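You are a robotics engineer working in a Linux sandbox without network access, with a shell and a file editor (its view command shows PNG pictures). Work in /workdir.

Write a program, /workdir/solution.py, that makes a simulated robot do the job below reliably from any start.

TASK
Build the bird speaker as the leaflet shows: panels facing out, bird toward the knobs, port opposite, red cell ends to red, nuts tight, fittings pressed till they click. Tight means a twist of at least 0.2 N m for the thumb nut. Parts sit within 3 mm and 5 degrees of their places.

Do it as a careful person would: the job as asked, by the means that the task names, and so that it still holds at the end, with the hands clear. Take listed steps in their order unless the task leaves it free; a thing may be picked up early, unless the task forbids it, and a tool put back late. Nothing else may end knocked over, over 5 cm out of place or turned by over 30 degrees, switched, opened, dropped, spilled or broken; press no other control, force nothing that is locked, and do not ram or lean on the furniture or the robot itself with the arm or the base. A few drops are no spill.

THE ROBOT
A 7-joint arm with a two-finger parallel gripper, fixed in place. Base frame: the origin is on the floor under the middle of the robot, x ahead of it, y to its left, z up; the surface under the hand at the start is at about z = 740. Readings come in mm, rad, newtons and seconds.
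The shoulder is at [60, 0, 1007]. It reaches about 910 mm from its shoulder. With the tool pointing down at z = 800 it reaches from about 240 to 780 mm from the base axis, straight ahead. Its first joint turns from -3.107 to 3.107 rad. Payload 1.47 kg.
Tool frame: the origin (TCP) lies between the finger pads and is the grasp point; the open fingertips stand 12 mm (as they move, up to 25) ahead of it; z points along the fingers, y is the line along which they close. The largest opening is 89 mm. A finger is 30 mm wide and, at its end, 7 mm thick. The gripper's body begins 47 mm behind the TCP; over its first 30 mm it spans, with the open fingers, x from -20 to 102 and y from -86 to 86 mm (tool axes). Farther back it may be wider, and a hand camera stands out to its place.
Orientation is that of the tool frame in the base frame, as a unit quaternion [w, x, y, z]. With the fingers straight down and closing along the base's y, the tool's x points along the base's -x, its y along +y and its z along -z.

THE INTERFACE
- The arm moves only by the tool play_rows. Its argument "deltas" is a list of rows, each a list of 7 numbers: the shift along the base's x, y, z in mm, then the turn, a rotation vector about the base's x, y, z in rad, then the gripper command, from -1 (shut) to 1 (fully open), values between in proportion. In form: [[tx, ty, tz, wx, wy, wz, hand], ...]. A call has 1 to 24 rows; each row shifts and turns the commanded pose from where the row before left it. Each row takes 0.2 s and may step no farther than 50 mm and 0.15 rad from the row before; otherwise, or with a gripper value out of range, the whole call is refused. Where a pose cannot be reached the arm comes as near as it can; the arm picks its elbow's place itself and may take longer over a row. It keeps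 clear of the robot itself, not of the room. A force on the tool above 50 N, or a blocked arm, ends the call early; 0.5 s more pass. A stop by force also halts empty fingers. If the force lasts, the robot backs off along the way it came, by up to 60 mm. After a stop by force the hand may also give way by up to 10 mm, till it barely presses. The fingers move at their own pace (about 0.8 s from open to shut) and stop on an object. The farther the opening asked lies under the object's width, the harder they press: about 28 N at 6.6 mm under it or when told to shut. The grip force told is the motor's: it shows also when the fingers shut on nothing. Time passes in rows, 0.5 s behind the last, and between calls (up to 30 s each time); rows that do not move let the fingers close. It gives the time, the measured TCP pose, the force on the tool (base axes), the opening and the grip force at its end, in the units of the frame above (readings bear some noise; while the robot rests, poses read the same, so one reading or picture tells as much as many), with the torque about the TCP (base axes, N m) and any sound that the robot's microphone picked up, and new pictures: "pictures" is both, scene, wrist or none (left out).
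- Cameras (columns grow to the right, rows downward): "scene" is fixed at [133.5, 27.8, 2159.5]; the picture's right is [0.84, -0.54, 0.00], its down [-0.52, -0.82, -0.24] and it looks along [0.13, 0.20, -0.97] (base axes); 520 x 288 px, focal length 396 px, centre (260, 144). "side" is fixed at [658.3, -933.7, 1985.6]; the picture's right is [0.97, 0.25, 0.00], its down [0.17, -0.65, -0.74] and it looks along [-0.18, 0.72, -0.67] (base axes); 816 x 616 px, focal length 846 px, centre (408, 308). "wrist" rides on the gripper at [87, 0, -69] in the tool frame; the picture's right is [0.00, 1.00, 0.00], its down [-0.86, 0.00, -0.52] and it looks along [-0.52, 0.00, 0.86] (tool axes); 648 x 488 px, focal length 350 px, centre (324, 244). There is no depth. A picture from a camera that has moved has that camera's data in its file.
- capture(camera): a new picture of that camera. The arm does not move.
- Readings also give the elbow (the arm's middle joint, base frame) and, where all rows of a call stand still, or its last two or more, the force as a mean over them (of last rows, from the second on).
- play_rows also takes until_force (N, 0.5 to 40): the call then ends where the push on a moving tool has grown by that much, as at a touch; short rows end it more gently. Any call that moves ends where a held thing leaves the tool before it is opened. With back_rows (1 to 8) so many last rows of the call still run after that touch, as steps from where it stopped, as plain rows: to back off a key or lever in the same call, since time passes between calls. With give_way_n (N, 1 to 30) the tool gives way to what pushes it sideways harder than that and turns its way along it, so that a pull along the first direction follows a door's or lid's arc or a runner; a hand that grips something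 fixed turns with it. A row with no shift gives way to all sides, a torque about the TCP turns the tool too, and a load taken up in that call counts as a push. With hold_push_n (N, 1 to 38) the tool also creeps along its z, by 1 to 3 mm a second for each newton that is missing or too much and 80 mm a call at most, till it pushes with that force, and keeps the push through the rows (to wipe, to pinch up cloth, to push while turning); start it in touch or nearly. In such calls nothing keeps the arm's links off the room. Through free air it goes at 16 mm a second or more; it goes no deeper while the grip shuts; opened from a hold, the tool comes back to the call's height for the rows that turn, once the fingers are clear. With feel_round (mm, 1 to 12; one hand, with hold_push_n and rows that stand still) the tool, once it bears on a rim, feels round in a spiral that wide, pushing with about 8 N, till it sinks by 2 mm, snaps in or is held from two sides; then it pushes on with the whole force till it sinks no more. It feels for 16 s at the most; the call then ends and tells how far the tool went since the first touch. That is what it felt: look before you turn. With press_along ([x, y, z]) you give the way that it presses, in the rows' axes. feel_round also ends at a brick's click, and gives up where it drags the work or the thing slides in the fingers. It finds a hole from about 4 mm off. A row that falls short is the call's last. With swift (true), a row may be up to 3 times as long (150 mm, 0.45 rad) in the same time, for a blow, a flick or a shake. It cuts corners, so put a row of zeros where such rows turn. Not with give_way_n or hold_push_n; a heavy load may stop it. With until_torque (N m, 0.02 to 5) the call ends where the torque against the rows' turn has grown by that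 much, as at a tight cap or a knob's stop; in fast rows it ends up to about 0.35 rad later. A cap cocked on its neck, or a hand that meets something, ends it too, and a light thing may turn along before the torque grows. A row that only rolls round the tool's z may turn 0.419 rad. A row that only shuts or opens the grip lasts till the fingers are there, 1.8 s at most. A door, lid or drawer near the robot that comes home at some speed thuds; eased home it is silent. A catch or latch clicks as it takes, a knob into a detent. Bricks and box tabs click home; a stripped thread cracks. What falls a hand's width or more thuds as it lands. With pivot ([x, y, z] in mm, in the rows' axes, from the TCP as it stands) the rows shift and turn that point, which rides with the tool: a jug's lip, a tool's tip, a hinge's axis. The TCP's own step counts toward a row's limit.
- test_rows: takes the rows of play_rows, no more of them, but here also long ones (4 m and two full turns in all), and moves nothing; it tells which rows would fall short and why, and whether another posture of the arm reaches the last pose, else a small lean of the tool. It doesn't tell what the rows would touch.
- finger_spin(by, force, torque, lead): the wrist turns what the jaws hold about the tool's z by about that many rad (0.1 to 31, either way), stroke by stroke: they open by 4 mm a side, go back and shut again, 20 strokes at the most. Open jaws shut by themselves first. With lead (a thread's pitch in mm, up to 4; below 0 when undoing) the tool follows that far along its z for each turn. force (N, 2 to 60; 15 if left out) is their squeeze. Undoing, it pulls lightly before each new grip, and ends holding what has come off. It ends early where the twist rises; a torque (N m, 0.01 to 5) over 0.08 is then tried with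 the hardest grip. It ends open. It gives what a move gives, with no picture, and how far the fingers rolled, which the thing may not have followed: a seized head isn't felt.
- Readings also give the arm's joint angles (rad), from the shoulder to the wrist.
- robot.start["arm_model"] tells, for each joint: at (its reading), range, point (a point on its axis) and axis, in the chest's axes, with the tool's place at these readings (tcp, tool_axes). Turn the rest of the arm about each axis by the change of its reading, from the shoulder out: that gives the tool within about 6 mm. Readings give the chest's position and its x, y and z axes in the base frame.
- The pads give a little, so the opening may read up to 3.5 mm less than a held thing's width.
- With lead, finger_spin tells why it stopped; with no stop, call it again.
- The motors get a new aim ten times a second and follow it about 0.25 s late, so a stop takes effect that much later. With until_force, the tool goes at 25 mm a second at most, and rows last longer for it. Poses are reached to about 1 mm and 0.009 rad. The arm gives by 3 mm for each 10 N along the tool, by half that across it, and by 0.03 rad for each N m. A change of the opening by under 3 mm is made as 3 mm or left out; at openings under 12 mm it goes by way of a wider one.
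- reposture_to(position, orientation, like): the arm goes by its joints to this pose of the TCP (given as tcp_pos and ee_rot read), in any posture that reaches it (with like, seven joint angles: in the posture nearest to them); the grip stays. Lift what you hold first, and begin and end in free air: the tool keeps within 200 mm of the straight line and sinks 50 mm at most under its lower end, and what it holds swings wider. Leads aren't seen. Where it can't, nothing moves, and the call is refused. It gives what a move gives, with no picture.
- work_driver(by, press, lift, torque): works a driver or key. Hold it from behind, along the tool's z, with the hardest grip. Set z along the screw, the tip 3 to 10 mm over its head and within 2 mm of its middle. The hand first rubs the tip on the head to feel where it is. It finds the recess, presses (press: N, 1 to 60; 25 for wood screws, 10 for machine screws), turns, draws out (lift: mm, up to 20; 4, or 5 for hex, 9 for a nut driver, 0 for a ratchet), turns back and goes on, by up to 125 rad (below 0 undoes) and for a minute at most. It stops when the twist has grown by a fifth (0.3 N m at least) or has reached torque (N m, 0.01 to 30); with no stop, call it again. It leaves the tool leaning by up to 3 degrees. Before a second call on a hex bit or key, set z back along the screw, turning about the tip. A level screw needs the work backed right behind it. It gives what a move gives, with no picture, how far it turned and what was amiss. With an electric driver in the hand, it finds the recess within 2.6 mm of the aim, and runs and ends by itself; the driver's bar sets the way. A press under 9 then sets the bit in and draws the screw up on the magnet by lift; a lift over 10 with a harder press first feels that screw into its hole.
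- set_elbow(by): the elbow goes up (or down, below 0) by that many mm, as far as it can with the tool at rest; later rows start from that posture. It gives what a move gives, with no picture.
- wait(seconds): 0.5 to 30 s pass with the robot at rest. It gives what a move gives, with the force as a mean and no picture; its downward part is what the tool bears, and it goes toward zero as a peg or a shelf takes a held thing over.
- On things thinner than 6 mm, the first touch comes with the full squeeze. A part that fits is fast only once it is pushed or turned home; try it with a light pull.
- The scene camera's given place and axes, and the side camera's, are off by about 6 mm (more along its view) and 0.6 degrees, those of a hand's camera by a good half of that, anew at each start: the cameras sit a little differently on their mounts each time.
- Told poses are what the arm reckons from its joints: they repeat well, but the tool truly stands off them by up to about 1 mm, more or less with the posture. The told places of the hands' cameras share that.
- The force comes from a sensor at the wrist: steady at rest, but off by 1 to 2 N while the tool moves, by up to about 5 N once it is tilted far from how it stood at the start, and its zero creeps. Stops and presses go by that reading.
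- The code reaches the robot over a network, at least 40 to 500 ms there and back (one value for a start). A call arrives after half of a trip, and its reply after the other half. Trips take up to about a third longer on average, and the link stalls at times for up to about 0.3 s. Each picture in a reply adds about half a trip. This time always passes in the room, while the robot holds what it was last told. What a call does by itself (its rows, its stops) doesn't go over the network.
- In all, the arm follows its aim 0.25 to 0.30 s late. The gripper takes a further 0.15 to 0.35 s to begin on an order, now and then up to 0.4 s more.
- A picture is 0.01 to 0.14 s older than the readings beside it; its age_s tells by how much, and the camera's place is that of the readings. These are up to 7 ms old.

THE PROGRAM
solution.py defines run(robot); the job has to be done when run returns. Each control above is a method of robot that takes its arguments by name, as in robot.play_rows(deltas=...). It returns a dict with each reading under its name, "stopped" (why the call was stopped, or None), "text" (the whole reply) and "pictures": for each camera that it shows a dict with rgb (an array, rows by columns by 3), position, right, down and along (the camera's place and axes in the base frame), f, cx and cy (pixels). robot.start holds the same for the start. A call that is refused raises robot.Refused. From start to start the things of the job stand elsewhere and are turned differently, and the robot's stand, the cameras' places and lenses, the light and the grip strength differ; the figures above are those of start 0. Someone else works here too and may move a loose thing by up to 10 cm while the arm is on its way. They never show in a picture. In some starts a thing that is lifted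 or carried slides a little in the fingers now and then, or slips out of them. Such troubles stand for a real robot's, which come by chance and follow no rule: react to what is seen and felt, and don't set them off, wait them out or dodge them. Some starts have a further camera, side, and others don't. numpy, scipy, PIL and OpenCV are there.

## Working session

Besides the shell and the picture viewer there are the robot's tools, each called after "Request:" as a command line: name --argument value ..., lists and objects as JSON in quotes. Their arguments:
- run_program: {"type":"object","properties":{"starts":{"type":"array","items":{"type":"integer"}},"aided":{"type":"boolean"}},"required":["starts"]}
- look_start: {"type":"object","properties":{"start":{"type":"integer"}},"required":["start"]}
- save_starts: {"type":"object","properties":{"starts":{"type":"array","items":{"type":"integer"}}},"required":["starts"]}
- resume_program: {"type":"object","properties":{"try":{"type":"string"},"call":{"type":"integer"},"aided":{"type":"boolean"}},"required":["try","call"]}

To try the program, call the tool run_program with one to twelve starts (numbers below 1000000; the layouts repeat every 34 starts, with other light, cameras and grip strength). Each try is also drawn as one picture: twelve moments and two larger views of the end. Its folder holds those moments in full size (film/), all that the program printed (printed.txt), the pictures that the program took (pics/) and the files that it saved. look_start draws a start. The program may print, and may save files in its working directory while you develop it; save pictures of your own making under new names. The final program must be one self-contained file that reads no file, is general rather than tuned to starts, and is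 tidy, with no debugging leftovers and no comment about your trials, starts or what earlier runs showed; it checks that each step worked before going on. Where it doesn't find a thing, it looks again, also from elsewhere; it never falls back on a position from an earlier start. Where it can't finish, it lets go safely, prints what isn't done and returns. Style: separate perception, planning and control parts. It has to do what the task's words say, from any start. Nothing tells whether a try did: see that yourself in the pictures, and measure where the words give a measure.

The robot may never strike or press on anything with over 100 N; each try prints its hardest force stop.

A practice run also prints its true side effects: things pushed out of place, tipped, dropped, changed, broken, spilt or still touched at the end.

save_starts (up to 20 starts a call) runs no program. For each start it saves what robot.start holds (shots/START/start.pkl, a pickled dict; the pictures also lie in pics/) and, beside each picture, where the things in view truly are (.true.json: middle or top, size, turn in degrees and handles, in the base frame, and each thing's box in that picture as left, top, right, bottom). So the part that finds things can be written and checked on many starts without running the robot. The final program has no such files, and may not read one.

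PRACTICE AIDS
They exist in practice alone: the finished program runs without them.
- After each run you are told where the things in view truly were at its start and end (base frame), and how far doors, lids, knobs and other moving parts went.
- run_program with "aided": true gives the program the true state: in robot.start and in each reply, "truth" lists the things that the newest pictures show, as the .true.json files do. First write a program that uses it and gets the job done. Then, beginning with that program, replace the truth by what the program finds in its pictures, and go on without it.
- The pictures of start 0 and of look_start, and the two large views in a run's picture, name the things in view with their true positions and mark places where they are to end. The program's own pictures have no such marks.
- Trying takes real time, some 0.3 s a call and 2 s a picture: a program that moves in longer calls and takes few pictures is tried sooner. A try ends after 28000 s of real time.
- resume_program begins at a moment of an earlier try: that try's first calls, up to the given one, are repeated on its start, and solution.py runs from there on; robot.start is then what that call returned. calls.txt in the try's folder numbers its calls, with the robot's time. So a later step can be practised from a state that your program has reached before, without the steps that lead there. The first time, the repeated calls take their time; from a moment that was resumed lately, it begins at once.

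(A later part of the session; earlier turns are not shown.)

```bash
cd /workdir; wc -l src/*.py; cat src/a_geometry.py src/b_parts.py
```

```text
  227 src/a_geometry.py
  309 src/b_parts.py
  200 src/c_fit.py
  132 src/d_search.py
  178 src/e_scene.py
  213 src/f_plan.py
  157 src/g_arm.py
  162 src/h_look.py
  381 src/i_job.py
 1959 total
import functools
import itertools
import re
from dataclasses import dataclass, field, replace

import cv2
import numpy as np
from scipy.spatial import ConvexHull
from scipy.spatial.transform import Rotation

# =============================================================================
# Geometry: poses are 4 x 4 matrices, lengths are mm and angles are rad
# =============================================================================

X, Y, Z = np.eye(3)


def pose(at=(0, 0, 0), turn=(0, 0, 0)):
    matrix = np.eye(4)
    matrix[:3, :3] = cv2.Rodrigues(np.array(turn, float))[0]
    matrix[:3, 3] = at
    return matrix


def flat(x, y, z, yaw=0.0):
    return pose((x, y, z), (0, 0, yaw))


def shifted(frame, by):
    return pose(by) @ frame


def turned(frame, yaw):
    """The frame turned about the vertical through its origin."""
    return flat(*frame[:3, 3], yaw) @ shifted(frame, -frame[:3, 3])


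def turns(frame, yaws):
    return [turned(frame, yaw) for yaw in yaws]


def upright(frame):
    return flat(*frame[:3, 3], yaw_of(frame))


def inverse(frame):
    return np.linalg.inv(frame)


def carry(frame, points):
    return np.asarray(points, float) @ frame[:3, :3].T + frame[:3, 3]


def turn_of(frame):
    return Rotation.from_matrix(frame[:3, :3]).as_rotvec()


def twist_of(frame):
    return np.r_[frame[:3, 3], turn_of(frame)]


def yaw_of(frame):
    return np.arctan2(frame[1, 0], frame[0, 0])


def wrap(angle):
    return (angle + np.pi) % (2 * np.pi) - np.pi


def norm(vectors):
    return np.linalg.norm(vectors, axis=-1)


def unit(vectors):
    return vectors / np.maximum(norm(vectors), 1e-9)[..., None]


def distance(a, b):
    return norm(a[:3, 3] - b[:3, 3])


def angle_between(a, b):
    return norm(turn_of(inverse(a) @ b))


def around(frame, things, radius):
    """Those pairs of a shape and its pose that lie within the radius of a frame."""
    return [(shape, place) for shape, place in things if distance(place, frame) < radius]


class Shape:
    """A rigid thing: the edges that show in pictures, and convex solids that hide and block."""

    def __init__(self, spacing=2.5):
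        self.spacing = spacing
        self.points = np.zeros((0, 3))
        self.tangents = np.zeros((0, 3))
        self.tubes = []
        self.solids = []
        self.pieces = []

    def _along(self, a, b):
        count = max(2, round(norm(b - a) / self.spacing + 0.013))
        margin = min(0.3, 1.0 / norm(b - a))
        points = a + np.linspace(margin, 1 - margin, count)[:, None] * (b - a)
        return points, np.tile(unit(b - a), (count, 1))

    def _add_edge(self, points, tangents):
        self.points = np.vstack([self.points, points])
        self.tangents = np.vstack([self.tangents, tangents])

    def line(self, a, b):
        self._add_edge(*self._along(np.array(a, float), np.array(b, float)))
        return self

    def outline(self, corners, z):
        for a, b in zip(corners, np.roll(corners, -1, axis=0)):
            self.line((*a, z), (*b, z))
        return self

    def rectangle(self, x, y, z):
        return self.outline([(x[0], y[0]), (x[1], y[0]), (x[1], y[1]), (x[0], y[1])], z)

    def ring(self, centre, radius, frame=np.eye(4)):
        count = max(12, round(2 * np.pi * radius / self.spacing))
        angle = np.arange(count) * 2 * np.pi / count
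        spokes = np.c_[np.cos(angle), np.sin(angle), np.zeros(count)]
        self._add_edge(carry(frame, centre + radius * spokes), np.cross(Z, spokes) @ frame[:3, :3].T)
        return self

    def _add_solid(self, normals, offsets, skin, frame):
        normals = normals @ frame[:3, :3].T
        self.solids.append(np.c_[normals, offsets + normals @ frame[:3, 3]])
        self.pieces.append(carry(frame, skin))

    def block(self, x, y, z, frame=np.eye(4)):
        """A box that hides and blocks, but adds no edges."""
        ticks = [np.linspace(*span, 2 + int((span[1] - span[0]) / 9)) for span in (x, y, z)]
        grid = np.stack(np.meshgrid(*ticks), -1).reshape(-1, 3)
        low, high = np.array([x, y, z], float).T
        skin = grid[((grid == low) | (grid == high)).any(axis=1)]
        self._add_solid(np.vstack([np.eye(3), -np.eye(3)]), np.r_[high, -low], skin, frame)
        return self

    def hull(self, skin):
        """The convex solid round some points; it adds no edges."""
        planes = np.unique(ConvexHull(skin).equations.round(6), axis=0)
        self._add_solid(planes[:, :3], -planes[:, 3], np.array(skin), np.eye(4))
        return self

    def box(self, x, y, z, foot=False):
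        self.block(x, y, z).rectangle(x, y, z[1])
        if foot:
            self.rectangle(x, y, z[0])
        for corner in itertools.product(x, y):
            self.line((*corner, z[0]), (*corner, z[1]))
        return self

    def cylinder(self, centre, radius, z, frame=np.eye(4), rims=(1,), sides=True):
        """A cylinder along the frame's z; rims names the ends whose edges show."""
        angle = np.arange(16) * np.pi / 8
        spokes = np.c_[np.cos(angle), np.sin(angle), np.zeros(16)]
        middle = np.r_[centre, 0.0]
        levels = np.linspace(*z, 2 + int((z[1] - z[0]) / 6))
        skin = np.vstack([middle + radius * spokes[::1 if radius > 8 else 4] + h * Z for h in levels])
        offsets = np.r_[spokes @ middle + 0.98 * radius, z[1], -z[0]]
        self._add_solid(np.vstack([spokes, Z, -Z]), offsets, skin, frame)
        for end in rims:
            self.ring(middle + z[end] * Z, radius, frame)
        if sides:
            self.tubes.append((*carry(frame, [middle + z[0] * Z, middle + z[1] * Z]), radius))
        return self

    def add(self, other, frame):
        self._add_edge(carry(frame, other.points), other.tangents @ frame[:3, :3].T)
        self.tubes += [(carry(frame, a), carry(frame, b), radius) for a, b, radius in other.tubes]
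        for planes, piece in zip(other.solids, other.pieces):
            self._add_solid(planes[:, :3], planes[:, 3], piece, frame)
        return self

    def edges_from(self, eye):
        """Edge points and their directions, with the outlines of cylinders as seen from the eye."""
        points, tangents = [self.points], [self.tangents]
        for a, b, radius in self.tubes:
            axis = unit(b - a)
            toward = eye - a - axis * ((eye - a) @ axis)
            cosine = min(radius / max(norm(toward), 1e-6), 1.0)
            for side in (-1, 1):
                spoke = cosine * unit(toward) + side * np.sqrt(1 - cosine ** 2) * np.cross(axis, unit(toward))
                on_line, along = self._along(a + radius * spoke, b + radius * spoke)
                points.append(on_line)
                tangents.append(along)
        return np.vstack(points), np.vstack(tangents)

    def skin(self):
        return np.vstack(self.pieces)

    def bounds(self):
        return self.skin.min(axis=0), self.skin.max(axis=0)

    def _planes(self):
        planes = np.vstack(self.solids)
        return planes[:, :3], planes[:, 3], np.cumsum([0] + [len(s) for s in self.solids[:-1]])

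    def hides(self, eye, points, margin):
        """Which of the points lie behind the solids, grown by the margin, as seen from the eye."""
        normals, offsets, starts = self._planes
        room = offsets + margin - normals @ eye
        rate = (points - eye) @ normals.T
        crossing = room / np.where(np.abs(rate) < 1e-9, 1e-9, rate)
        enters = np.maximum.reduceat(np.where(rate < -1e-9, crossing, 0.0), starts, axis=1)
        leaves = np.minimum.reduceat(np.where(rate < -1e-9, 1.0, crossing), starts, axis=1)
        return (enters < np.minimum(leaves, 1.0)).any(axis=1)

    def gap_to(self, points):
        """A lower bound of each point's distance from the solids; below 0 inside."""
        normals, offsets, starts = self._planes
        return np.maximum.reduceat(points @ normals.T - offsets, starts, axis=1).min(axis=1)

    def least_gap(self, points, limit):
        """The smallest of these distances, if it lies under the limit."""
        low, high = self.bounds
        close = points[((points > low - limit) & (points < high + limit)).all(axis=1)]
        return min(self.gap_to(close).min(), limit) if len(close) else limit

# =============================================================================
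# The kit and the hand: shapes, colours, grips and places
# =============================================================================

SIGNS = ((-1, -1), (1, -1), (1, 1), (-1, 1))
ROD, ROD_TOP = 56.0, 139.0
DECK, POCKET, BOX_TOP = 24.0, 19.0, 129.0   # heights above the bench
TRAY_FLOOR, SLOT_DEPTH, TRAY_PEGS = 6.0, 8.0, 20.0
SLOT_LEAN = 0.14                            # so far a panel can lean in its slot
THREAD, THREAD_PITCH = 5.5, 1.0             # a nut takes hold so far above its seat
ALONG_X = pose(turn=(0, np.pi / 2, 0))      # lays a cylinder's axis along x
DOWNWARD = pose(turn=(np.pi, 0, 0))
CAMERA = pose((86.8, 0, -69.8), (0, -0.5437, 0)) @ flat(0, 0, 0, np.pi / 2)
FULL_OPENING = 88.8

# Colours against the bench's wood, as spans of log red, log red/green and log green/blue.
COLOURS = {
    "wood": [((-0.3, 0.15), (-0.04, 0.04), (-0.06, 0.08))],
    "walnut": [((-0.75, -0.05), (0.05, 0.22), (-0.22, -0.02))],
    "dark": [((-1.6, -0.35), (-0.01, 0.18), (-0.34, -0.1))],
    "yellow": [((-0.35, 0.45), (-0.08, 0.06), (0.17, 0.6))],
    "brass": [((-0.6, 0.45), (-0.14, 0.12), (0.22, 0.8)), ((0.3, 0.8), (-0.28, -0.16), (-0.35, 0.5))],
    "orange": [((-0.35, 0.35), (0.13, 0.28), (-0.04, 0.22))],
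    "red": [((-0.8, 0.4), (0.32, 1.2), (-0.45, 0.0))],
    "blue": [((-1.6, -0.1), (-1.0, -0.38), (-0.95, -0.5))],
    "green": [((-1.8, -0.2), (-0.8, -0.24), (-0.22, 0.2))],
    "black": [((-2.5, -0.5), (-0.3, -0.08), (-0.5, -0.2))],
    "pale": [((0.12, 0.6), (-0.17, -0.06), (-0.22, -0.07))],
    "white": [((-0.1, 0.7), (-0.32, -0.14), (-0.4, -0.18))],
}


def finger_length(opening):
    """How far the fingertips stand ahead of the TCP."""
    return np.sqrt(55.0 ** 2 - (opening / 2 - 9) ** 2) - 30


def add_fingers(shape, opening):
    tip = finger_length(opening)
    for side in (-1, 1):
        shape.hull([(x, side * (opening / 2 + share * (7.5 + 0.45 * back)), tip - back) for x in np.linspace(-15.5, 15.5, 5)
                    for share in (0, 1) for back in (0, 3, 6, 10, 15, 22, 30, 40, 52)])
        shape.block((-15.5, 15.5), sorted((side * opening / 2, side * (opening / 2 + 42))), (tip - 85, tip - 52))
    return shape


@functools.cache
def finger_shape(opening):
    return add_fingers(Shape(), opening)


def fingertip_edges(opening):
    """The outlines that the fingertips show to the hand's camera."""
    shape, tip = Shape(1.5), finger_length(opening)
    for side in (-1, 1):
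        pad, back = side * (opening / 2 + 0.2), side * (opening / 2 + 7.45)
        shape.line((-10, pad, tip - 1.2), (10, pad, tip - 1.2)).line((-14.6, pad, tip - 24), (-14.6, pad, tip - 5))
        shape.line((15.45, back, tip - 13), (15.45, back, tip - 3))
    return shape.points, shape.tangents


@functools.cache
def hand_shape(opening):
    return (add_fingers(Shape(), opening).block((-22, 22), (-52, 52), (-77, -47))
            .block((-29, 29), (-52, 52), (-105, -77)).block((-52, -25), (-18, 18), (-130, -85))
            .block((68, 106), (-16, 16), (-100, -47)).block((29, 95), (-16, 16), (-170, -100))
            .cylinder((0, 0), 39, (-150, -105), rims=(), sides=False)
            .cylinder((0, 0), 48, (-290, -150), rims=(), sides=False))


@dataclass
class Grip:
    tool: np.ndarray    # the tool's pose in the part's frame
    width: float
    room: float         # how much wider the fingers come
    cost: float

    @property
    def coming(self):
        return self.width + self.room

    @property
    def going(self):
        return self.width + 0.65 * self.room


def pinch(point, bite, width, room, yaws, tilts=(0.0,), rolls=(0.0,), floor=-np.inf, aside=0.0):
    """Grips from above about a point that lies bite behind the fingertips, which stay over the floor.

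    They tilt about the line along which the fingers close, and roll across it. With aside
    the point lies that far from the pads' middle, toward their lower corner."""
    grips = []
    for yaw, tilt, roll in itertools.product(yaws, tilts, rolls):
        height = max(point[2], floor + bite * np.cos(tilt) + (15.5 - aside) * abs(np.sin(tilt)))
        back = pose((aside * np.sign(tilt), 0, bite - finger_length(width)))
        tool = flat(*point[:2], height, yaw) @ DOWNWARD @ pose(turn=roll * X) @ pose(turn=tilt * Y) @ back
        grips.append(Grip(tool, width, room, 3 * abs(tilt) + 20 * abs(roll)))
    return grips


def thumb(top, yaws, tilts=(0.0,), shifts=(0.0,)):
    """Ways to press on a part's top with the shut fingers, shifted along their edge."""
    return [Grip(grip.tool @ pose(shift * X), 0.0, 0.0, 4 * grip.cost + 0.03 * abs(shift))
            for grip in pinch((0, 0, top), 0, 0, 0, yaws, tilts) for shift in shifts]


def spaced(count):
    return np.arange(count) * 2 * np.pi / count


def both_ways(*sizes):
    return (0.0, *sizes, *np.negative(sizes))


def patch(x, y, z, count=24):
    """Points strewn evenly through a box."""
    share = np.outer(np.arange(count) + 0.5, (0.8192, 0.6710, 0.5497)) % 1
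    low, high = np.array([x, y, z], float).T
    return low + share * (high - low)


def band(inner, outer, z, count=24):
    """Points strewn evenly over a flat ring."""
    angle, radius = np.arange(count) * 2.4, np.sqrt(np.linspace(inner ** 2, outer ** 2, count))
    return np.c_[radius * np.cos(angle), radius * np.sin(angle), np.full(count, z)]


@dataclass(eq=False)
class Kind:
    name: str
    shape: Shape
    paint: list                     # pairs of a colour and points that show it
    symmetry: int                   # it looks the same this often in a turn about its z; 0 if round
    grips: list = field(default_factory=list)
    presses: list = field(default_factory=list)
    stands: float = TRAY_FLOOR      # its height above the bench in the tray
    leans: tuple = (0.0, 0.0)       # how far it may lean there, about its x and y
    guises: int = 1                 # so many turns about its z are told apart by edges, not by colour
    telltale: Shape = None          # the edges that tell them apart

    @property
    def radius(self):
        return norm(self.shape.skin[:, :2]).max()


def plinth_kind():
    shape = Shape(3).block((-77, 77), (-123, 77), (6, POCKET))
    shape.rectangle((-77, 77), (-124, 77), DECK).rectangle((-70.3, 70.3), (-122.4, -78), DECK + 0.35)
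    near, far = ROD - 13.55, ROD + 13.55
    for x, y in (((-77, 77), (-124, -far)), ((-77, 77), (far, 77)), ((-77, 77), (-near, near)),
                 ((-near, near), (-far, far)), ((-77, -far), (-far, far)), ((far, 77), (-far, far))):
        shape.block(x, y, (6, DECK))
    for a, b in SIGNS:
        rod = (a * ROD, b * ROD)
        shape.cylinder(rod, 2.7, (POCKET, 127.6), rims=(0,)).cylinder(rod, 3.0, (127.6, ROD_TOP - 1), rims=(0,))
        shape.ring((*rod, ROD_TOP), 2.2)
        shape.rectangle((a * near, a * far), (b * near, b * far), DECK)
    shape.box((-25.2, 25.2), (-37.2, -26.8), (DECK, 32)).rectangle((-20.4, 20.4), (-33.05, -30.95), 32)
    for y in (-1, 30):
        bed = ((-37.4, 37.4), (y - 13, y + 13))
        shape.block(*bed, (DECK, 25.6)).rectangle(*bed, 25.6)
        for a in (-1, 1):
            shape.box(sorted((a * 33.3, a * 37)), (y - 8.8, y + 8.8), (25.6, 41.8))
        for a, b in SIGNS:
            shape.box(sorted((a * 22.2, a * 27.9)), sorted((y + b * 9.7, y + b * 12.4)), (25.6, 35.8))
    for x in (-40, 40):
        shape.cylinder((x, -100), 6, (DECK, 25.8), sides=False).cylinder((x, -100), 2.7, (25.8, 37.6))
    deck = np.vstack([patch((-72, 72), (48, 74), (DECK, DECK)), patch((-72, 72), (-74, -42), (DECK, DECK))])
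    paint = [("yellow", patch((-67, 67), (-119, -81), (DECK, DECK), 60)), ("walnut", deck)]
    return Kind("plinth", shape, paint, 1, pinch((0, -32, 30), 3.5, 10.4, 8, spaced(2), both_ways(0.2), floor=26), stands=0.0)


def leaflet_kind():
    lean = pose(turn=(-0.51, 0, 0))
    shape = Shape(8).block((-210, 210), (0, 4), (0, 297), lean)
    corners = carry(lean, [(-210, 0, 297), (-210, 0, 0), (210, 0, 0), (210, 0, 297)])
    for a, b in zip(corners, np.roll(corners, -1, axis=0)):
        shape.line(a, b)
    margin = np.vstack([patch((-205, 205), (0, 0), (6, 16), 40), *(patch((a * 195, a * 203), (0, 0), (6, 150)) for a in (-1, 1))])
    wood = np.vstack([patch((-205, 205), (-20, -8), (0, 0), 40), *(patch((a * 222, a * 235), (0, 15), (0, 0), 10) for a in (-1, 1))])
    return Kind("leaflet", shape, [("white", carry(lean, margin)), ("wood", wood)], symmetry=1, stands=0.0, leans=(0.05, 0.0))


def tray_kind():
    shape = Shape(6).rectangle((-130, 130), (-145, 145), 13).rectangle((-125, 125), (-140, 140), 13)
    for a in (-1, 1):
        shape.block(sorted((a * 125, a * 130)), (-145, 145), (0, 13)).block((-130, 130), sorted((a * 140, a * 145)), (0, 13))
    return Kind("tray", shape, [], symmetry=2, stands=0.0)


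def slot_kind():
    shape = Shape(2)
    for a in (-1, 1):
        shape.box((-40, 40), sorted((a * 4.3, a * 10.3)), (0, SLOT_DEPTH), foot=True)
    return Kind("slot", shape, [], symmetry=2)


def cell_kind():
    shape = Shape(2).cylinder((0, 0), 9, (-32.5, 31), ALONG_X, rims=(0, 1)).ring((0, 0, 19.2), 9.02, ALONG_X)
    paint = [("blue", patch((-29, 16), (-5, 5), (6, 7.5))), ("red", patch((22, 29), (-5, 5), (6, 7.5), 10))]
    grips = [grip for x in both_ways(3) for grip in pinch((x, 0, 0), 3.5, 18, 5, spaced(2))]
    return Kind("cell", shape, paint, 1, grips, thumb(9, spaced(4), shifts=both_ways(6)), stands=15.0, leans=(0.0, 0.04))


def card_kind():
    shape = Shape(2).box((-30, 30), (-0.78, 0.78), (7.7, 51), foot=True).box((-14.3, 14.3), (-10.8, -0.78), (14.7, 35))
    shape.block((-20, 20), (-0.78, 0.78), (0, 7.7))
    for x in (-22, 22):
        shape.cylinder((x, 24.3), 4, (0.78, 10), pose(turn=(np.pi / 2, 0, 0)))
    green = np.vstack([patch((-28, 28), (0, 0), (40, 49)), patch((-28, 28), (0, 0), (12, 49))])
    return Kind("amplifier card", shape, [("green", green)], 1, pinch((0, 0, 46), 5, 1.6, 20, spaced(2)),
                thumb(51, np.pi / 4 + spaced(4)), leans=(0.05, 0.02), guises=2, telltale=shape)


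def post_kind():
    side, groove, depth = 13.0, 4.5, 6.8
    corners = [(-side, -side), (side, -side), (side, -groove), (depth, -groove), (depth, groove), (side, groove),
               (side, side), (groove, side), (groove, depth), (-groove, depth), (-groove, side), (-side, side)]
    shape = Shape(2.5).outline(corners, 100).ring((0, 0, 100), 3.45).outline(corners, 0)
    for corner in corners:
        shape.line((*corner, 0), (*corner, 100))
    for x, y in (((-side, depth), (-side, depth)), ((depth, side), (-side, -groove)),
                 ((-side, -groove), (depth, side)), ((groove, side), (groove, side))):
        shape.block(x, y, (0, 100))
    grips = pinch((0, 0, 86), 9, 26, 12, spaced(4), both_ways(0.25, 0.5, 0.75), both_ways(0.06))
    paint = np.vstack([patch((-11, 11), (-11, 11), (100, 100)), patch((-11, 11), (-11, 11), (5, 95))])
    top = Shape(1.0).outline(corners, 100).block((-side, depth), (-side, depth), (0, 100))
    return Kind("post", shape, [("dark", paint)], 1, grips, leans=(0.01, 0.01), guises=4, telltale=top)


def panel_kind():
    shape, ends = Shape(4).box((-48.25, 48.25), (-4, 4), (0, 94.2), foot=True), Shape(0.7)
    for x, z in itertools.product((-48.25, 48.25), (0, 94.2)):
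        ends.line((x, -4, z), (x, 4, z))
    shape.add(ends, np.eye(4)).block((-36, 36), (-9, -4), (12, 82))
    grips = pinch((0, 0, 89), 5, 8, 14, spaced(2))
    for x in (-1, 1):
        for yaw in spaced(2):
            outward = -x * np.cos(yaw)
            grips += pinch((0, 0, 92), 3, 8, 14, [yaw], [outward * 0.45], both_ways(0.07))
            for reach, tilt in ((0, 0.25), (30, 0.25), (38, 0.5), (40, 0.75), (41, 1.0)):
                grips += pinch((x * reach, 0, 88), 6, 8, 14, [yaw], [outward * tilt], both_ways(0.07, 0.14, 0.21))
    return Kind("panel", shape, [("pale", patch((-46, 46), (-2.5, 2.5), (94.2, 94.2), 40))], 1, grips,
                leans=(0.06, 0.0))


def board_kind():
    shape = Shape(3).rectangle((-69, 69), (-69, 69), 10).rectangle((-69, 69), (-69, 69), 0)
    for radius in (23.1, 31.1, 32.9):
        shape.ring((0, 0, 10), radius)
    grips = []
    for (a, b), yaw in zip(SIGNS, spaced(4)):
        shape.ring((a * ROD, b * ROD, 10), 3.5).line((a * 69, b * 69, 0), (a * 69, b * 69, 10))
        shape.block((-69, 69), (17.6, 69), (0, 10), flat(0, 0, 0, yaw))
        grips += pinch(carry(flat(0, 0, 0, yaw), (0, 43.3, 5)), 9, 51.4, 10, yaw + spaced(2))
    paint = np.vstack([band(36, 64, 10, 40), *(patch((a * 62, a * 66), (b * 62, b * 66), (10, 10), 5) for a, b in SIGNS)])
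    return Kind("top board", shape, [("orange", paint)], 4, grips, stands=16.0)


def round_kinds():
    yaws, tilts = spaced(24), both_ways(0.15, 0.3, 0.45)
    nut = Shape(2).cylinder((0, 0), 12.7, (3.5, 13.5), rims=(0, 1)).cylinder((0, 0), 7, (0, 3.5), rims=(), sides=False)
    speaker = Shape(2).cylinder((0, 0), 26.5, (28, 36), rims=(0, 1)).ring((0, 0, 36), 19.5)
    speaker.cylinder((0, 0), 16.4, (0, 12), rims=(0,)).cylinder((0, 0), 15, (12, 28), rims=(), sides=False)
    grille = Shape(2).cylinder((0, 0), 30, (0, 12.8), rims=(0, 1)).ring((0, 0, 13.3), 25.2)
    knob = Shape(2).cylinder((0, 0), 12, (0, 15.3), rims=(0, 1)).ring((0, 0, 17), 10.3)
    return (Kind("thumb nut", nut, [("brass", band(0, 10.5, 13.5))], 0, pinch((0, 0, 9.5), 4.5, 25.4, 8, yaws)),
            Kind("loudspeaker", speaker, [("black", band(21.5, 25, 36, 40))], 0,
                 pinch((0, 0, 32), 2.5, 53, 10, yaws, both_ways(0.15, 0.3, 0.45, 0.6), floor=29, aside=8)),
            Kind("grille", grille, [("brass", band(26.5, 29, 13.3, 40))], 0, pinch((0, 0, 8), 5, 60, 10, yaws, tilts, floor=2),
                 thumb(13.3, yaws, both_ways(0.05))),
            Kind("knob", knob, [("red", band(0, 10, 16))], 0, pinch((0, 0, 14), 5, 24, 10, yaws, both_ways(0.08, 0.16, 0.3)),
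                 thumb(17, yaws, both_ways(0.06, 0.15), both_ways(7))))


PLINTH, LEAFLET, TRAY, SLOT = plinth_kind(), leaflet_kind(), tray_kind(), slot_kind()
CELL, CARD, POST, PANEL, BOARD = cell_kind(), card_kind(), post_kind(), panel_kind(), board_kind()
NUT, SPEAKER, GRILLE, KNOB = round_kinds()
FITTINGS, CASE = (BOARD, CELL, SPEAKER, GRILLE, NUT, KNOB, CARD), (PANEL, POST)
PARTS = FITTINGS + CASE
HOLDER_END = patch((34, 36.5), (-7, 7), (5.8, 5.8))     # the wall at a seated cell's red end


@dataclass(eq=False)
class Step:
    name: str
    kind: Kind
    seat: np.ndarray    # the part's pose in the plinth's frame
    mouth: float        # how far above the seat it meets what guides it
    face: str = ""
    catch: float = 0.0  # from this height over the seat it has to be pressed or screwed home


def leaflet_steps():
    corners = [(a * ROD, b * ROD) for a, b in SIGNS]

    def panel(face, yaw):
        return Step(face + " panel", PANEL, flat(0, 0, 0, yaw) @ flat(0, -ROD, DECK), POCKET + 100 - DECK, face)

    return [*(Step("cell", CELL, flat(0, y, 36.0), 15.0, catch=8.0) for y in (30, -1)),
            Step("amplifier card", CARD, flat(0, -32, 24.3), 7.7, catch=5.0),
            *(Step("post", POST, flat(*corner, POCKET, yaw), ROD_TOP - POCKET) for corner, yaw in zip(corners, spaced(4))),
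            panel("port", np.pi), panel("bird", 0), panel("rosette", np.pi / 2), panel("rosette", -np.pi / 2),
            Step("top board", BOARD, flat(0, 0, BOX_TOP - 10), ROD_TOP - BOX_TOP + 10),
            *(Step("thumb nut", NUT, flat(*corner, BOX_TOP), ROD_TOP - BOX_TOP, catch=THREAD + 1.5) for corner in corners),
            Step("loudspeaker", SPEAKER, flat(0, 0, BOX_TOP - 28.5), 28.5),
            Step("grille", GRILLE, flat(0, 0, BOX_TOP), 8.0, catch=6.0),
            *(Step("knob", KNOB, flat(x, -100, 25.8), 11.8, catch=10.0) for x in (-40, 40))]
```

```bash
cd /workdir; cat src/e_scene.py
```

```text
# =============================================================================
# Perception: what is known of the bench
# =============================================================================

BORNE_OUT = 0.42    # the least merit of a fit that is believed
CLEAR_EDGES = 0.55  # with so much support a loose part is believed even where shadow or sheen hides its colour


@dataclass(eq=False)
class Thing:
    kind: Kind
    frame: np.ndarray
    face: str = ""
    shape: Shape = None     # with all that is built on it

    def __post_init__(self):
        self.shape = self.shape or self.kind.shape

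    @property
    def top(self):
        return carry(self.frame, self.shape.skin)[:, 2].max()


class Scene:
    """The plinth with all that is built on it, the leaflet, the trays and the loose parts."""

    def __init__(self):
        self.bench = 740.0
        self.plinth = None
        self.leaflet = None
        self.trays = []
        self.loose = []
        self.slots = []
        self.to_do = leaflet_steps()

    def build(self, step):
        self.to_do.remove(step)
        self.plinth.shape = Shape().add(self.plinth.shape, np.eye(4)).add(step.kind.shape, step.seat)

    def obstacles(self, without=None):
        things = (self.plinth, self.leaflet, *self.trays, *self.loose)
        return [(thing.shape, thing.frame) for thing in things if thing and thing is not without]

    def rest(self, kind):
        return flat(0, 0, self.bench + kind.stands)

    def all_of(self, *kinds):
        return [thing for thing in self.loose if thing.kind in kinds]

    def missing(self, kind):
        return sum(step.kind is kind for step in self.to_do) - len(self.all_of(kind))

    def calibrate(self, views):
        """Finds how the camera sits on its mount, and the bench's height, from views round the plinth."""
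        for reach in (7, 3, 2):
            self.plinth.frame = fit_mount(views, PLINTH.shape, self.plinth.frame, reach)
        self.bench = self.plinth.frame[2, 3]
        return min(fit_shape([view], PLINTH.shape, self.plinth.frame, [1e-4] * 6, reach=1).support for view in views)

    def read_holders(self, views):
        """Turns each cell's seat so that its red end comes to the holder's red end."""
        reds = [view.likeness("red") for view in views]
        for step in (step for step in self.to_do if step.kind is CELL):
            seats = twins(SLOT, step.seat)
            shares = [colour_share(views, reds, carry(self.plinth.frame @ seat, HOLDER_END)) for seat in seats]
            note("holder", *shares)
            step.seat = seats[np.argmax(shares)]

    def locate(self, views, kinds, near, radius):
        """Looks anew for all the parts of these kinds that are not known to be elsewhere."""
        before = [thing for thing in self.all_of(*kinds) if norm(thing.frame[:2, 3] - near[:2]) < radius - 15]
        self.loose = [thing for thing in self.loose if thing not in before]
        for kind in kinds:
            count = self.missing(kind)
            for certainty, frame in find(views, kind, self.rest(kind), near, radius, count, self.obstacles()) if count > 0 else ():
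                note("found", kind.name, certainty, frame[:3, 3])
                if certainty > (0.2 if kind.guises > 1 else 0.28):
                    self.loose.append(Thing(kind, frame))

    def locate_tray(self, views, parts):
        """Looks for the rim round some parts. The first of them lies square in the tray."""
        places = np.array([part.frame[:2, 3] for part in parts])
        guess = flat(*(places.min(axis=0) + places.max(axis=0)) / 2, self.bench, yaw_of(parts[0].frame))
        yaws = np.add.outer((0, np.pi / 2), np.linspace(-0.08, 0.08, 9)).ravel()
        others = [(part.shape, part.frame) for part in parts]
        fit = fit_resting(views, TRAY, edge_guesses(views, TRAY.shape, turns(guess, yaws), others, 36)[0], others, 2, 0.02)
        note("tray", fit.support, twist_of(inverse(parts[0].frame) @ fit.frame))
        if fit.support > 0.35:
            self.trays = [tray for tray in self.trays if distance(tray.frame, fit.frame) > 200] + [Thing(TRAY, fit.frame)]

    def follow(self, host, views, load=(), lost=False):
        """Updates the pose of the plinth or of a slot, which may have slid. Tells whether the views confirm it."""
        guess, spread = host.frame, [3, 3, 0.3, 1e-4, 1e-4, 0.02]
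        others = around(guess, [*self.obstacles(without=host), *load], 300)
        fit = fit_shape(views, host.shape, guess, spread, others)
        if lost or fit.support < 0.55:
            guess = edge_guesses(views, host.shape, turns(guess, np.linspace(-0.15, 0.15, 15)), others, 16)[0]
            fit = max(fit, fit_shape(views, host.shape, guess, spread, others), key=lambda fit: fit.support)
        note(host.kind.name, fit.support, twist_of(inverse(host.frame) @ fit.frame))
        if fit.support > 0.45:
            host.frame = shifted(fit.frame, (self.bench + host.kind.stands - fit.frame[2, 3]) * Z)
        return fit.support > 0.45

    def refit(self, thing, views):
        """Updates a loose part's pose from close views. Tells whether they confirm it."""
        kind, others = thing.kind, around(thing.frame, self.obstacles(without=thing), 300)
        fit = (fit_leaning if kind is PANEL else fit_standing)(views, kind, thing.frame, others)
        note("spot", fit.support, paint_share(views, kind, fit.frame), twist_of(inverse(thing.frame) @ fit.frame))
        show("spot", views, [(kind.shape, fit.frame)])
        if fit.support < CLEAR_EDGES and merit(views, kind, fit) < BORNE_OUT:
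            return False
        thing.frame = fit.frame
        return True

    def fit_on_seat(self, views, step):
        """Where a part is that should lie on its seat, or at least over it; None if it isn't there."""
        place, shape, others = self.plinth.frame @ step.seat, step.kind.shape, self.obstacles()
        heights = np.arange(0, step.mouth + 6, 2.0)
        best = heights[np.argmax(edge_share(views, shape, place, others, np.outer(heights, Z)))]
        fit = max((fit_shape(views, shape, shifted(place, height * Z), [0.4, 0.4, 2, 0.015, 0.015, 0.02], others)
                   for height in {0.0, best}), key=lambda fit: fit.support)
        note("seated", fit.support, paint_share(views, step.kind, fit.frame), twist_of(inverse(place) @ fit.frame))
        show("seated", views, [(shape, fit.frame), (self.plinth.shape, self.plinth.frame)])
        return fit.frame if merit(views, step.kind, fit) >= BORNE_OUT else None


def paint_share(views, kind, frame):
    return min(colour_share(views, [view.likeness(colour) for view in views], carry(frame, points)) for colour, points in kind.paint)


def merit(views, kind, fit):
    """How well edges and colours together bear a fit out."""
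    paint = paint_share(views, kind, fit.frame)
    return fit.support * (0.5 + paint) if paint > 0.12 and fit.support > 0.3 else 0.0


def fit_standing(views, kind, guess, others):
    """Fits a part near the guess. It may have been nudged, or be turned to one of its look-alikes."""
    fit = fit_resting(views, kind, guess, others, 6, 0.06)
    if kind.guises > 1:
        shares = guise_shares(views, kind, fit.frame, others)
        if shares.max() > shares[0] + 0.05:
            note("guises", shares)
            fit = fit_resting(views, kind, turned(fit.frame, spaced(len(shares))[np.argmax(shares)]), others, 1.0, 0.03)
    for _, frame in find(views, kind, flat(0, 0, guess[2, 3]), guess[:3, 3], 25, others=others):
        afresh = fit_resting(views, kind, frame, others, 1.0, 0.03)
        if merit(views, kind, afresh) > max(merit(views, kind, fit), 0.5 * fit.support) + 0.1:
            note("afresh", merit(views, kind, fit), merit(views, kind, afresh))
            fit = afresh
    return fit


def fit_leaning(views, kind, guess, others):
    """Fits a panel near the guess. It may lean either way in its slot."""
    frames = [upright(guess) @ pose(turn=lean * X) for lean in np.linspace(-SLOT_LEAN, SLOT_LEAN, 15)]
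    starts = [guess, *edge_guesses(views, kind.shape, frames, others, 21, 1.0)[:3]]
    return max((fit_resting(views, kind, start, others, 2, 0.03) for start in starts), key=lambda fit: fit.support)


def fit_held(view, kind, held, grip):
    """Where a part lies in the hand. It tends to sag; a knock may also shift and turn it between the pads."""
    down = -view.tool[2, :3]
    pads = view.tool @ pose((0, 0, finger_length(grip.width) - 5), np.arctan2(down[0], down[2]) * Y)
    slides = np.stack(np.meshgrid(np.arange(-10, 10.1, 0.5), 0.0, np.arange(-10, 14.1, 0.5)), -1).reshape(-1, 3)
    angles = np.linspace(-0.3, 0.3, 21)
    frames = [pads @ pose(turn=angle * Y) @ inverse(pads) @ view.tool @ held for angle in angles]
    shifts, expected = slides @ pads[:3, :3].T, len(visible_edges(view, kind.shape, view.tool @ held, ())[0])
    shares = np.array([edge_share([view], kind.shape, frame, (), shifts, expected) for frame in frames])
    oddness = np.add.outer(40 * np.abs(angles), np.abs(slides[:, 0]) + np.maximum(0.15 * slides[:, 2], -slides[:, 2]))
    swing, shift = np.unravel_index(np.argmax(shares - PEN * np.log1p(oddness)), shares.shape)
    guess = shifted(frames[swing], shifts[shift])
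    fit = fit_shape([view], kind.shape, guess, [0.5, 0.6, 1.0, 0.004, 0.012, 0.004], reach=2.0, pivot=inverse(guess) @ pads)
    return Fit(inverse(view.tool) @ fit.frame, fit.support)


PEN = 0.03
```

```bash
cd /workdir; cat src/f_plan.py
```

```text
# =============================================================================
# Planning: what the arm can reach, where it can pass and how it takes a part
# =============================================================================

SHOULDER = np.array([60.0, 0.0, 1007.0])
EASY_STRETCH, FULL_STRETCH, FULL_ROLL = 615.0, 641.0, 2.93
HEADROOM = 162.0    # above this height over the bench the way is free
BRUSH = 1.5         # the hand's shape is drawn so much too large


def wrist_of(tool):
    """The wrist's distance from the shoulder, and the last joint's angle."""
    axis = tool[:3, 2]
    flange = tool[:3, 3] - 247 * axis
    forearm = np.r_[unit(flange[:2] - SHOULDER[:2]), -0.35]
    outward = unit(forearm - axis * (forearm @ axis))
    roll = np.arctan2(-outward @ tool[:3, 1], outward @ tool[:3, 0])
    return norm(flange - 76 * outward - SHOULDER), roll


def strain(tool):
    """How awkward a pose is for the arm; infinite where it is out of reach."""
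    stretch, roll = wrist_of(tool)
    if not 180 < stretch < FULL_STRETCH or abs(roll) > FULL_ROLL:
        return np.inf
    return 0.08 * roll ** 2 + 5 * max(0.0, abs(roll) - 2.5) + max(0.0, stretch - 605) / 15


def bearing(frame):
    return np.arctan2(*(frame[1::-1, 3] - SHOULDER[1::-1]))


def heading_and_lean(tool, roll):
    """Splits a tool's turn into one about the vertical, counted as the last joint does, and a lean."""
    normal = np.cross(-Z, tool[:3, 2])
    lean = unit(normal) * np.arctan2(norm(normal), -tool[2, 2])
    straight = bearing(tool) - roll
    return straight + wrap(yaw_of(pose(turn=-lean) @ tool) - straight), lean


def glide(start, goal, roll, stride):
    """Poses along a straight line that turn the way round which the last joint allows."""
    heading, lean = heading_and_lean(start, roll)
    last_heading, last_lean = heading_and_lean(goal, wrist_of(goal)[1])
    turn = np.hypot(last_heading - heading, norm(last_lean - lean))
    count = int(np.ceil(max(distance(start, goal) / stride, turn / 0.12, 1)))
    return [pose(start[:3, 3] + k * (goal - start)[:3, 3], lean + k * (last_lean - lean))
            @ flat(0, 0, 0, heading + k * (last_heading - heading)) @ DOWNWARD
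            for k in np.arange(1, count + 1) / count]


def climb(tool, rise):
    """Poses that go straight up, and in toward the base where the arm's reach ends."""
    poses, inward = [], np.r_[unit(SHOULDER[:2] - tool[:2, 3]), 0]
    count = int(np.ceil(max(rise, 0) / 20))
    for _ in range(count):
        tool = shifted(tool, rise / count * Z)
        while wrist_of(tool)[0] > FULL_STRETCH + 2:
            tool = shifted(tool, inward)
        poses.append(tool)
    return poses


def lowest(tool, load):
    """The height of the lowest point of the hand and of what it holds."""
    points = [carry(tool, hand_shape(round(FULL_OPENING / 2)).skin)]
    points += [carry(tool @ held, shape.skin) for shape, held in load]
    return np.vstack(points)[:, 2].min()


def gap_between(shape, frame, obstacles, limit=12.0):
    for other, place in obstacles:
        relative = inverse(place) @ frame
        limit = other.least_gap(carry(relative, shape.skin), limit)
        limit = shape.least_gap(carry(inverse(relative), other.skin), limit)
    return limit


def visit_cost(tool, grip, opening, part, obstacles, bench):
    """What it costs to come down to a pose, to open or shut there, and to leave with or without the part."""
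    hand, held = hand_shape(round(opening)), inverse(grip.tool)
    if carry(tool, hand_shape(round(grip.width)).skin)[:, 2].min() < bench + 1:
        return np.inf
    obstacles = [(shape, frame) for shape, frame in obstacles if distance(frame, tool) < 480]
    gap = gap_between(hand, tool, obstacles)
    for above in climb(tool, bench + HEADROOM - lowest(tool, [(part, held)])):
        if gap < -BRUSH:
            break
        gap = gap_between(hand, above, obstacles, gap)
        if norm(above[:2, 3] - tool[:2, 3]) > 0.5:
            gap = gap_between(part, above @ held, obstacles, gap) if above[2, 3] > tool[2, 3] + 25 else -np.inf
    return np.inf if gap < -BRUSH else 3 * (1 - gap / 12) ** 2 + 4 * max(0.0, 1 - gap)


def twins(kind, frame):
    """The poses in which a part looks as it does in this one."""
    return [frame @ flat(0, 0, 0, yaw) for yaw in spaced(kind.symmetry or 24)]


@dataclass
class Transfer:
    grip: Grip
    goal: np.ndarray
    cost: float


def plan_transfer(kind, frame, goals, obstacles, bench, grips):
    """The cheapest grip that takes the part from its pose to one of the goals, or None."""
    strains, visits = {}, {}

    def cached(table, tool, work):
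        key = tuple(np.round(tool[:3].ravel() + 1e-4, 2))
        if key not in table:
            table[key] = work()
        return table[key]

    options = []
    for grip in grips:
        taking = grip.cost + strain(frame @ grip.tool)
        for goal in goals if np.isfinite(taking) else ():
            tool = goal @ grip.tool
            options.append(Transfer(grip, goal, taking + cached(strains, tool, lambda: strain(tool))))
    best = Transfer(None, None, np.inf)
    for option in sorted(options, key=lambda option: option.cost):
        grip = option.grip
        for tool, opening in ((frame @ grip.tool, grip.coming), (option.goal @ grip.tool, grip.going)):
            if option.cost < best.cost:
                option.cost += cached(visits, tool, lambda: visit_cost(tool, grip, opening, kind.shape, obstacles, bench))
        if option.cost < best.cost:
            best = option
    return best if best.grip else None


def straight(grips):
    """The grips that bear a push."""
    return [grip for grip in grips if grip.cost < 1]


def plan_pick(scene, parts, goals, grips):
    """Of several like parts, the one that is easiest to take to one of the goals, or None."""
    plans = [(plan_transfer(part.kind, part.frame, goals, scene.obstacles(without=part), scene.bench, grips), part) for part in parts]
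    return min(((plan.cost, part) for plan, part in plans if plan), key=lambda entry: entry[0], default=(None, None))[1]


def plan_goal(scene, kind, grip, held, goals):
    """The goal to which a part is best brought as it lies in the hand, or None."""
    grip = replace(grip, tool=inverse(held))
    costs = [strain(goal @ grip.tool) for goal in goals]
    costs = [cost + visit_cost(goal @ grip.tool, grip, grip.going, kind.shape, scene.obstacles(), scene.bench)
             if np.isfinite(cost) else cost for cost, goal in zip(costs, goals)]
    return goals[np.argmin(costs)] if np.isfinite(min(costs, default=np.inf)) else None


def plan_press(scene, kind, frame):
    """How the fingertips best press on a part in its place."""
    plan = plan_transfer(kind, frame, [frame], scene.obstacles(), scene.bench, kind.presses)
    return plan and plan.grip


def plan_parking(scene, panels, goals):
    """A panel, and an emptied slot from which a straight grip can take it on; or None."""
    for slot in sorted(scene.slots, key=lambda slot: norm(slot.frame[:2, 3] - SHOULDER[:2])):
        seats = [seat for seat in twins(SLOT, np.eye(4))
                 if plan_transfer(PANEL, slot.frame @ seat, goals, scene.obstacles(), scene.bench, straight(PANEL.grips))]
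        panel = plan_pick(scene, panels, [slot.frame @ seat for seat in seats], PANEL.grips)
        if panel:
            return panel, slot, seats
    return None


def plan_plinth_place(scene):
    """A place close by at which the arm reaches all the nuts with ease; None if the plinth stands so."""
    tools = [step.seat @ flat(0, 0, step.mouth) @ NUT.grips[0].tool for step in scene.to_do if step.kind is NUT]
    start = scene.plinth.frame

    def overreach(frame):
        return max(max(wrist_of(frame @ tool)[0] for tool in tools) - EASY_STRETCH, 0.0)

    if not tools or overreach(start) < 8:
        return None
    options = []
    for way, slant, yaw in itertools.product((20, 30, 40), both_ways(0.4), both_ways(0.12, 0.24, 0.36)):
        toward = bearing(start) + np.pi + slant
        frame = turned(shifted(start, (way * np.cos(toward), way * np.sin(toward), 0)), yaw)
        options.append((overreach(frame) + 0.1 * way + 15 * abs(yaw) + abs(slant), frame))
    others = scene.obstacles(without=scene.plinth)
    room = min(gap_between(scene.plinth.shape, start, others), 8)
    return next((frame for _, frame in sorted(options, key=lambda option: option[0])
                 if gap_between(scene.plinth.shape, frame, others) >= room), None)


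def viewpoint(scene, target, eye, present, load, heading=None):
    """A pose that puts the camera at the eye, or as near as the arm can, with the target well in view."""
    inward = np.r_[unit(SHOULDER[:2] - eye[:2]), 0]
    headings = spaced(24) if heading is None else heading + np.array(both_ways(0.2, 0.4))
    for retreat in np.arange(0, 400, 20):
        place, options = eye + retreat * inward, []
        for yaw, pitch in itertools.product(headings, np.arange(-0.3, 0.95, 0.15)):
            tool = flat(0, 0, 0, yaw) @ DOWNWARD @ pose(turn=pitch * Y)
            tool[:3, 3] = place - carry(tool, CAMERA[:3, 3])
            right, down, along = carry(inverse(tool @ CAMERA), target)
            aside = np.hypot(right / along, down / along + 0.12)
            if along > 0 and aside < 0.3:
                cost = strain(tool) + 4 * aside + abs(pitch) + 0.3 * angle_between(tool, present)
                options.append((cost, tool))
        for cost, tool in sorted(options, key=lambda option: option[0]):
            if (np.isfinite(cost) and lowest(tool, load) > scene.bench + HEADROOM
                    and gap_between(hand_shape(round(FULL_OPENING)), tool, scene.obstacles(), 25) >= 25):
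                return tool
        eye = eye + 5 * Z
    return None
```

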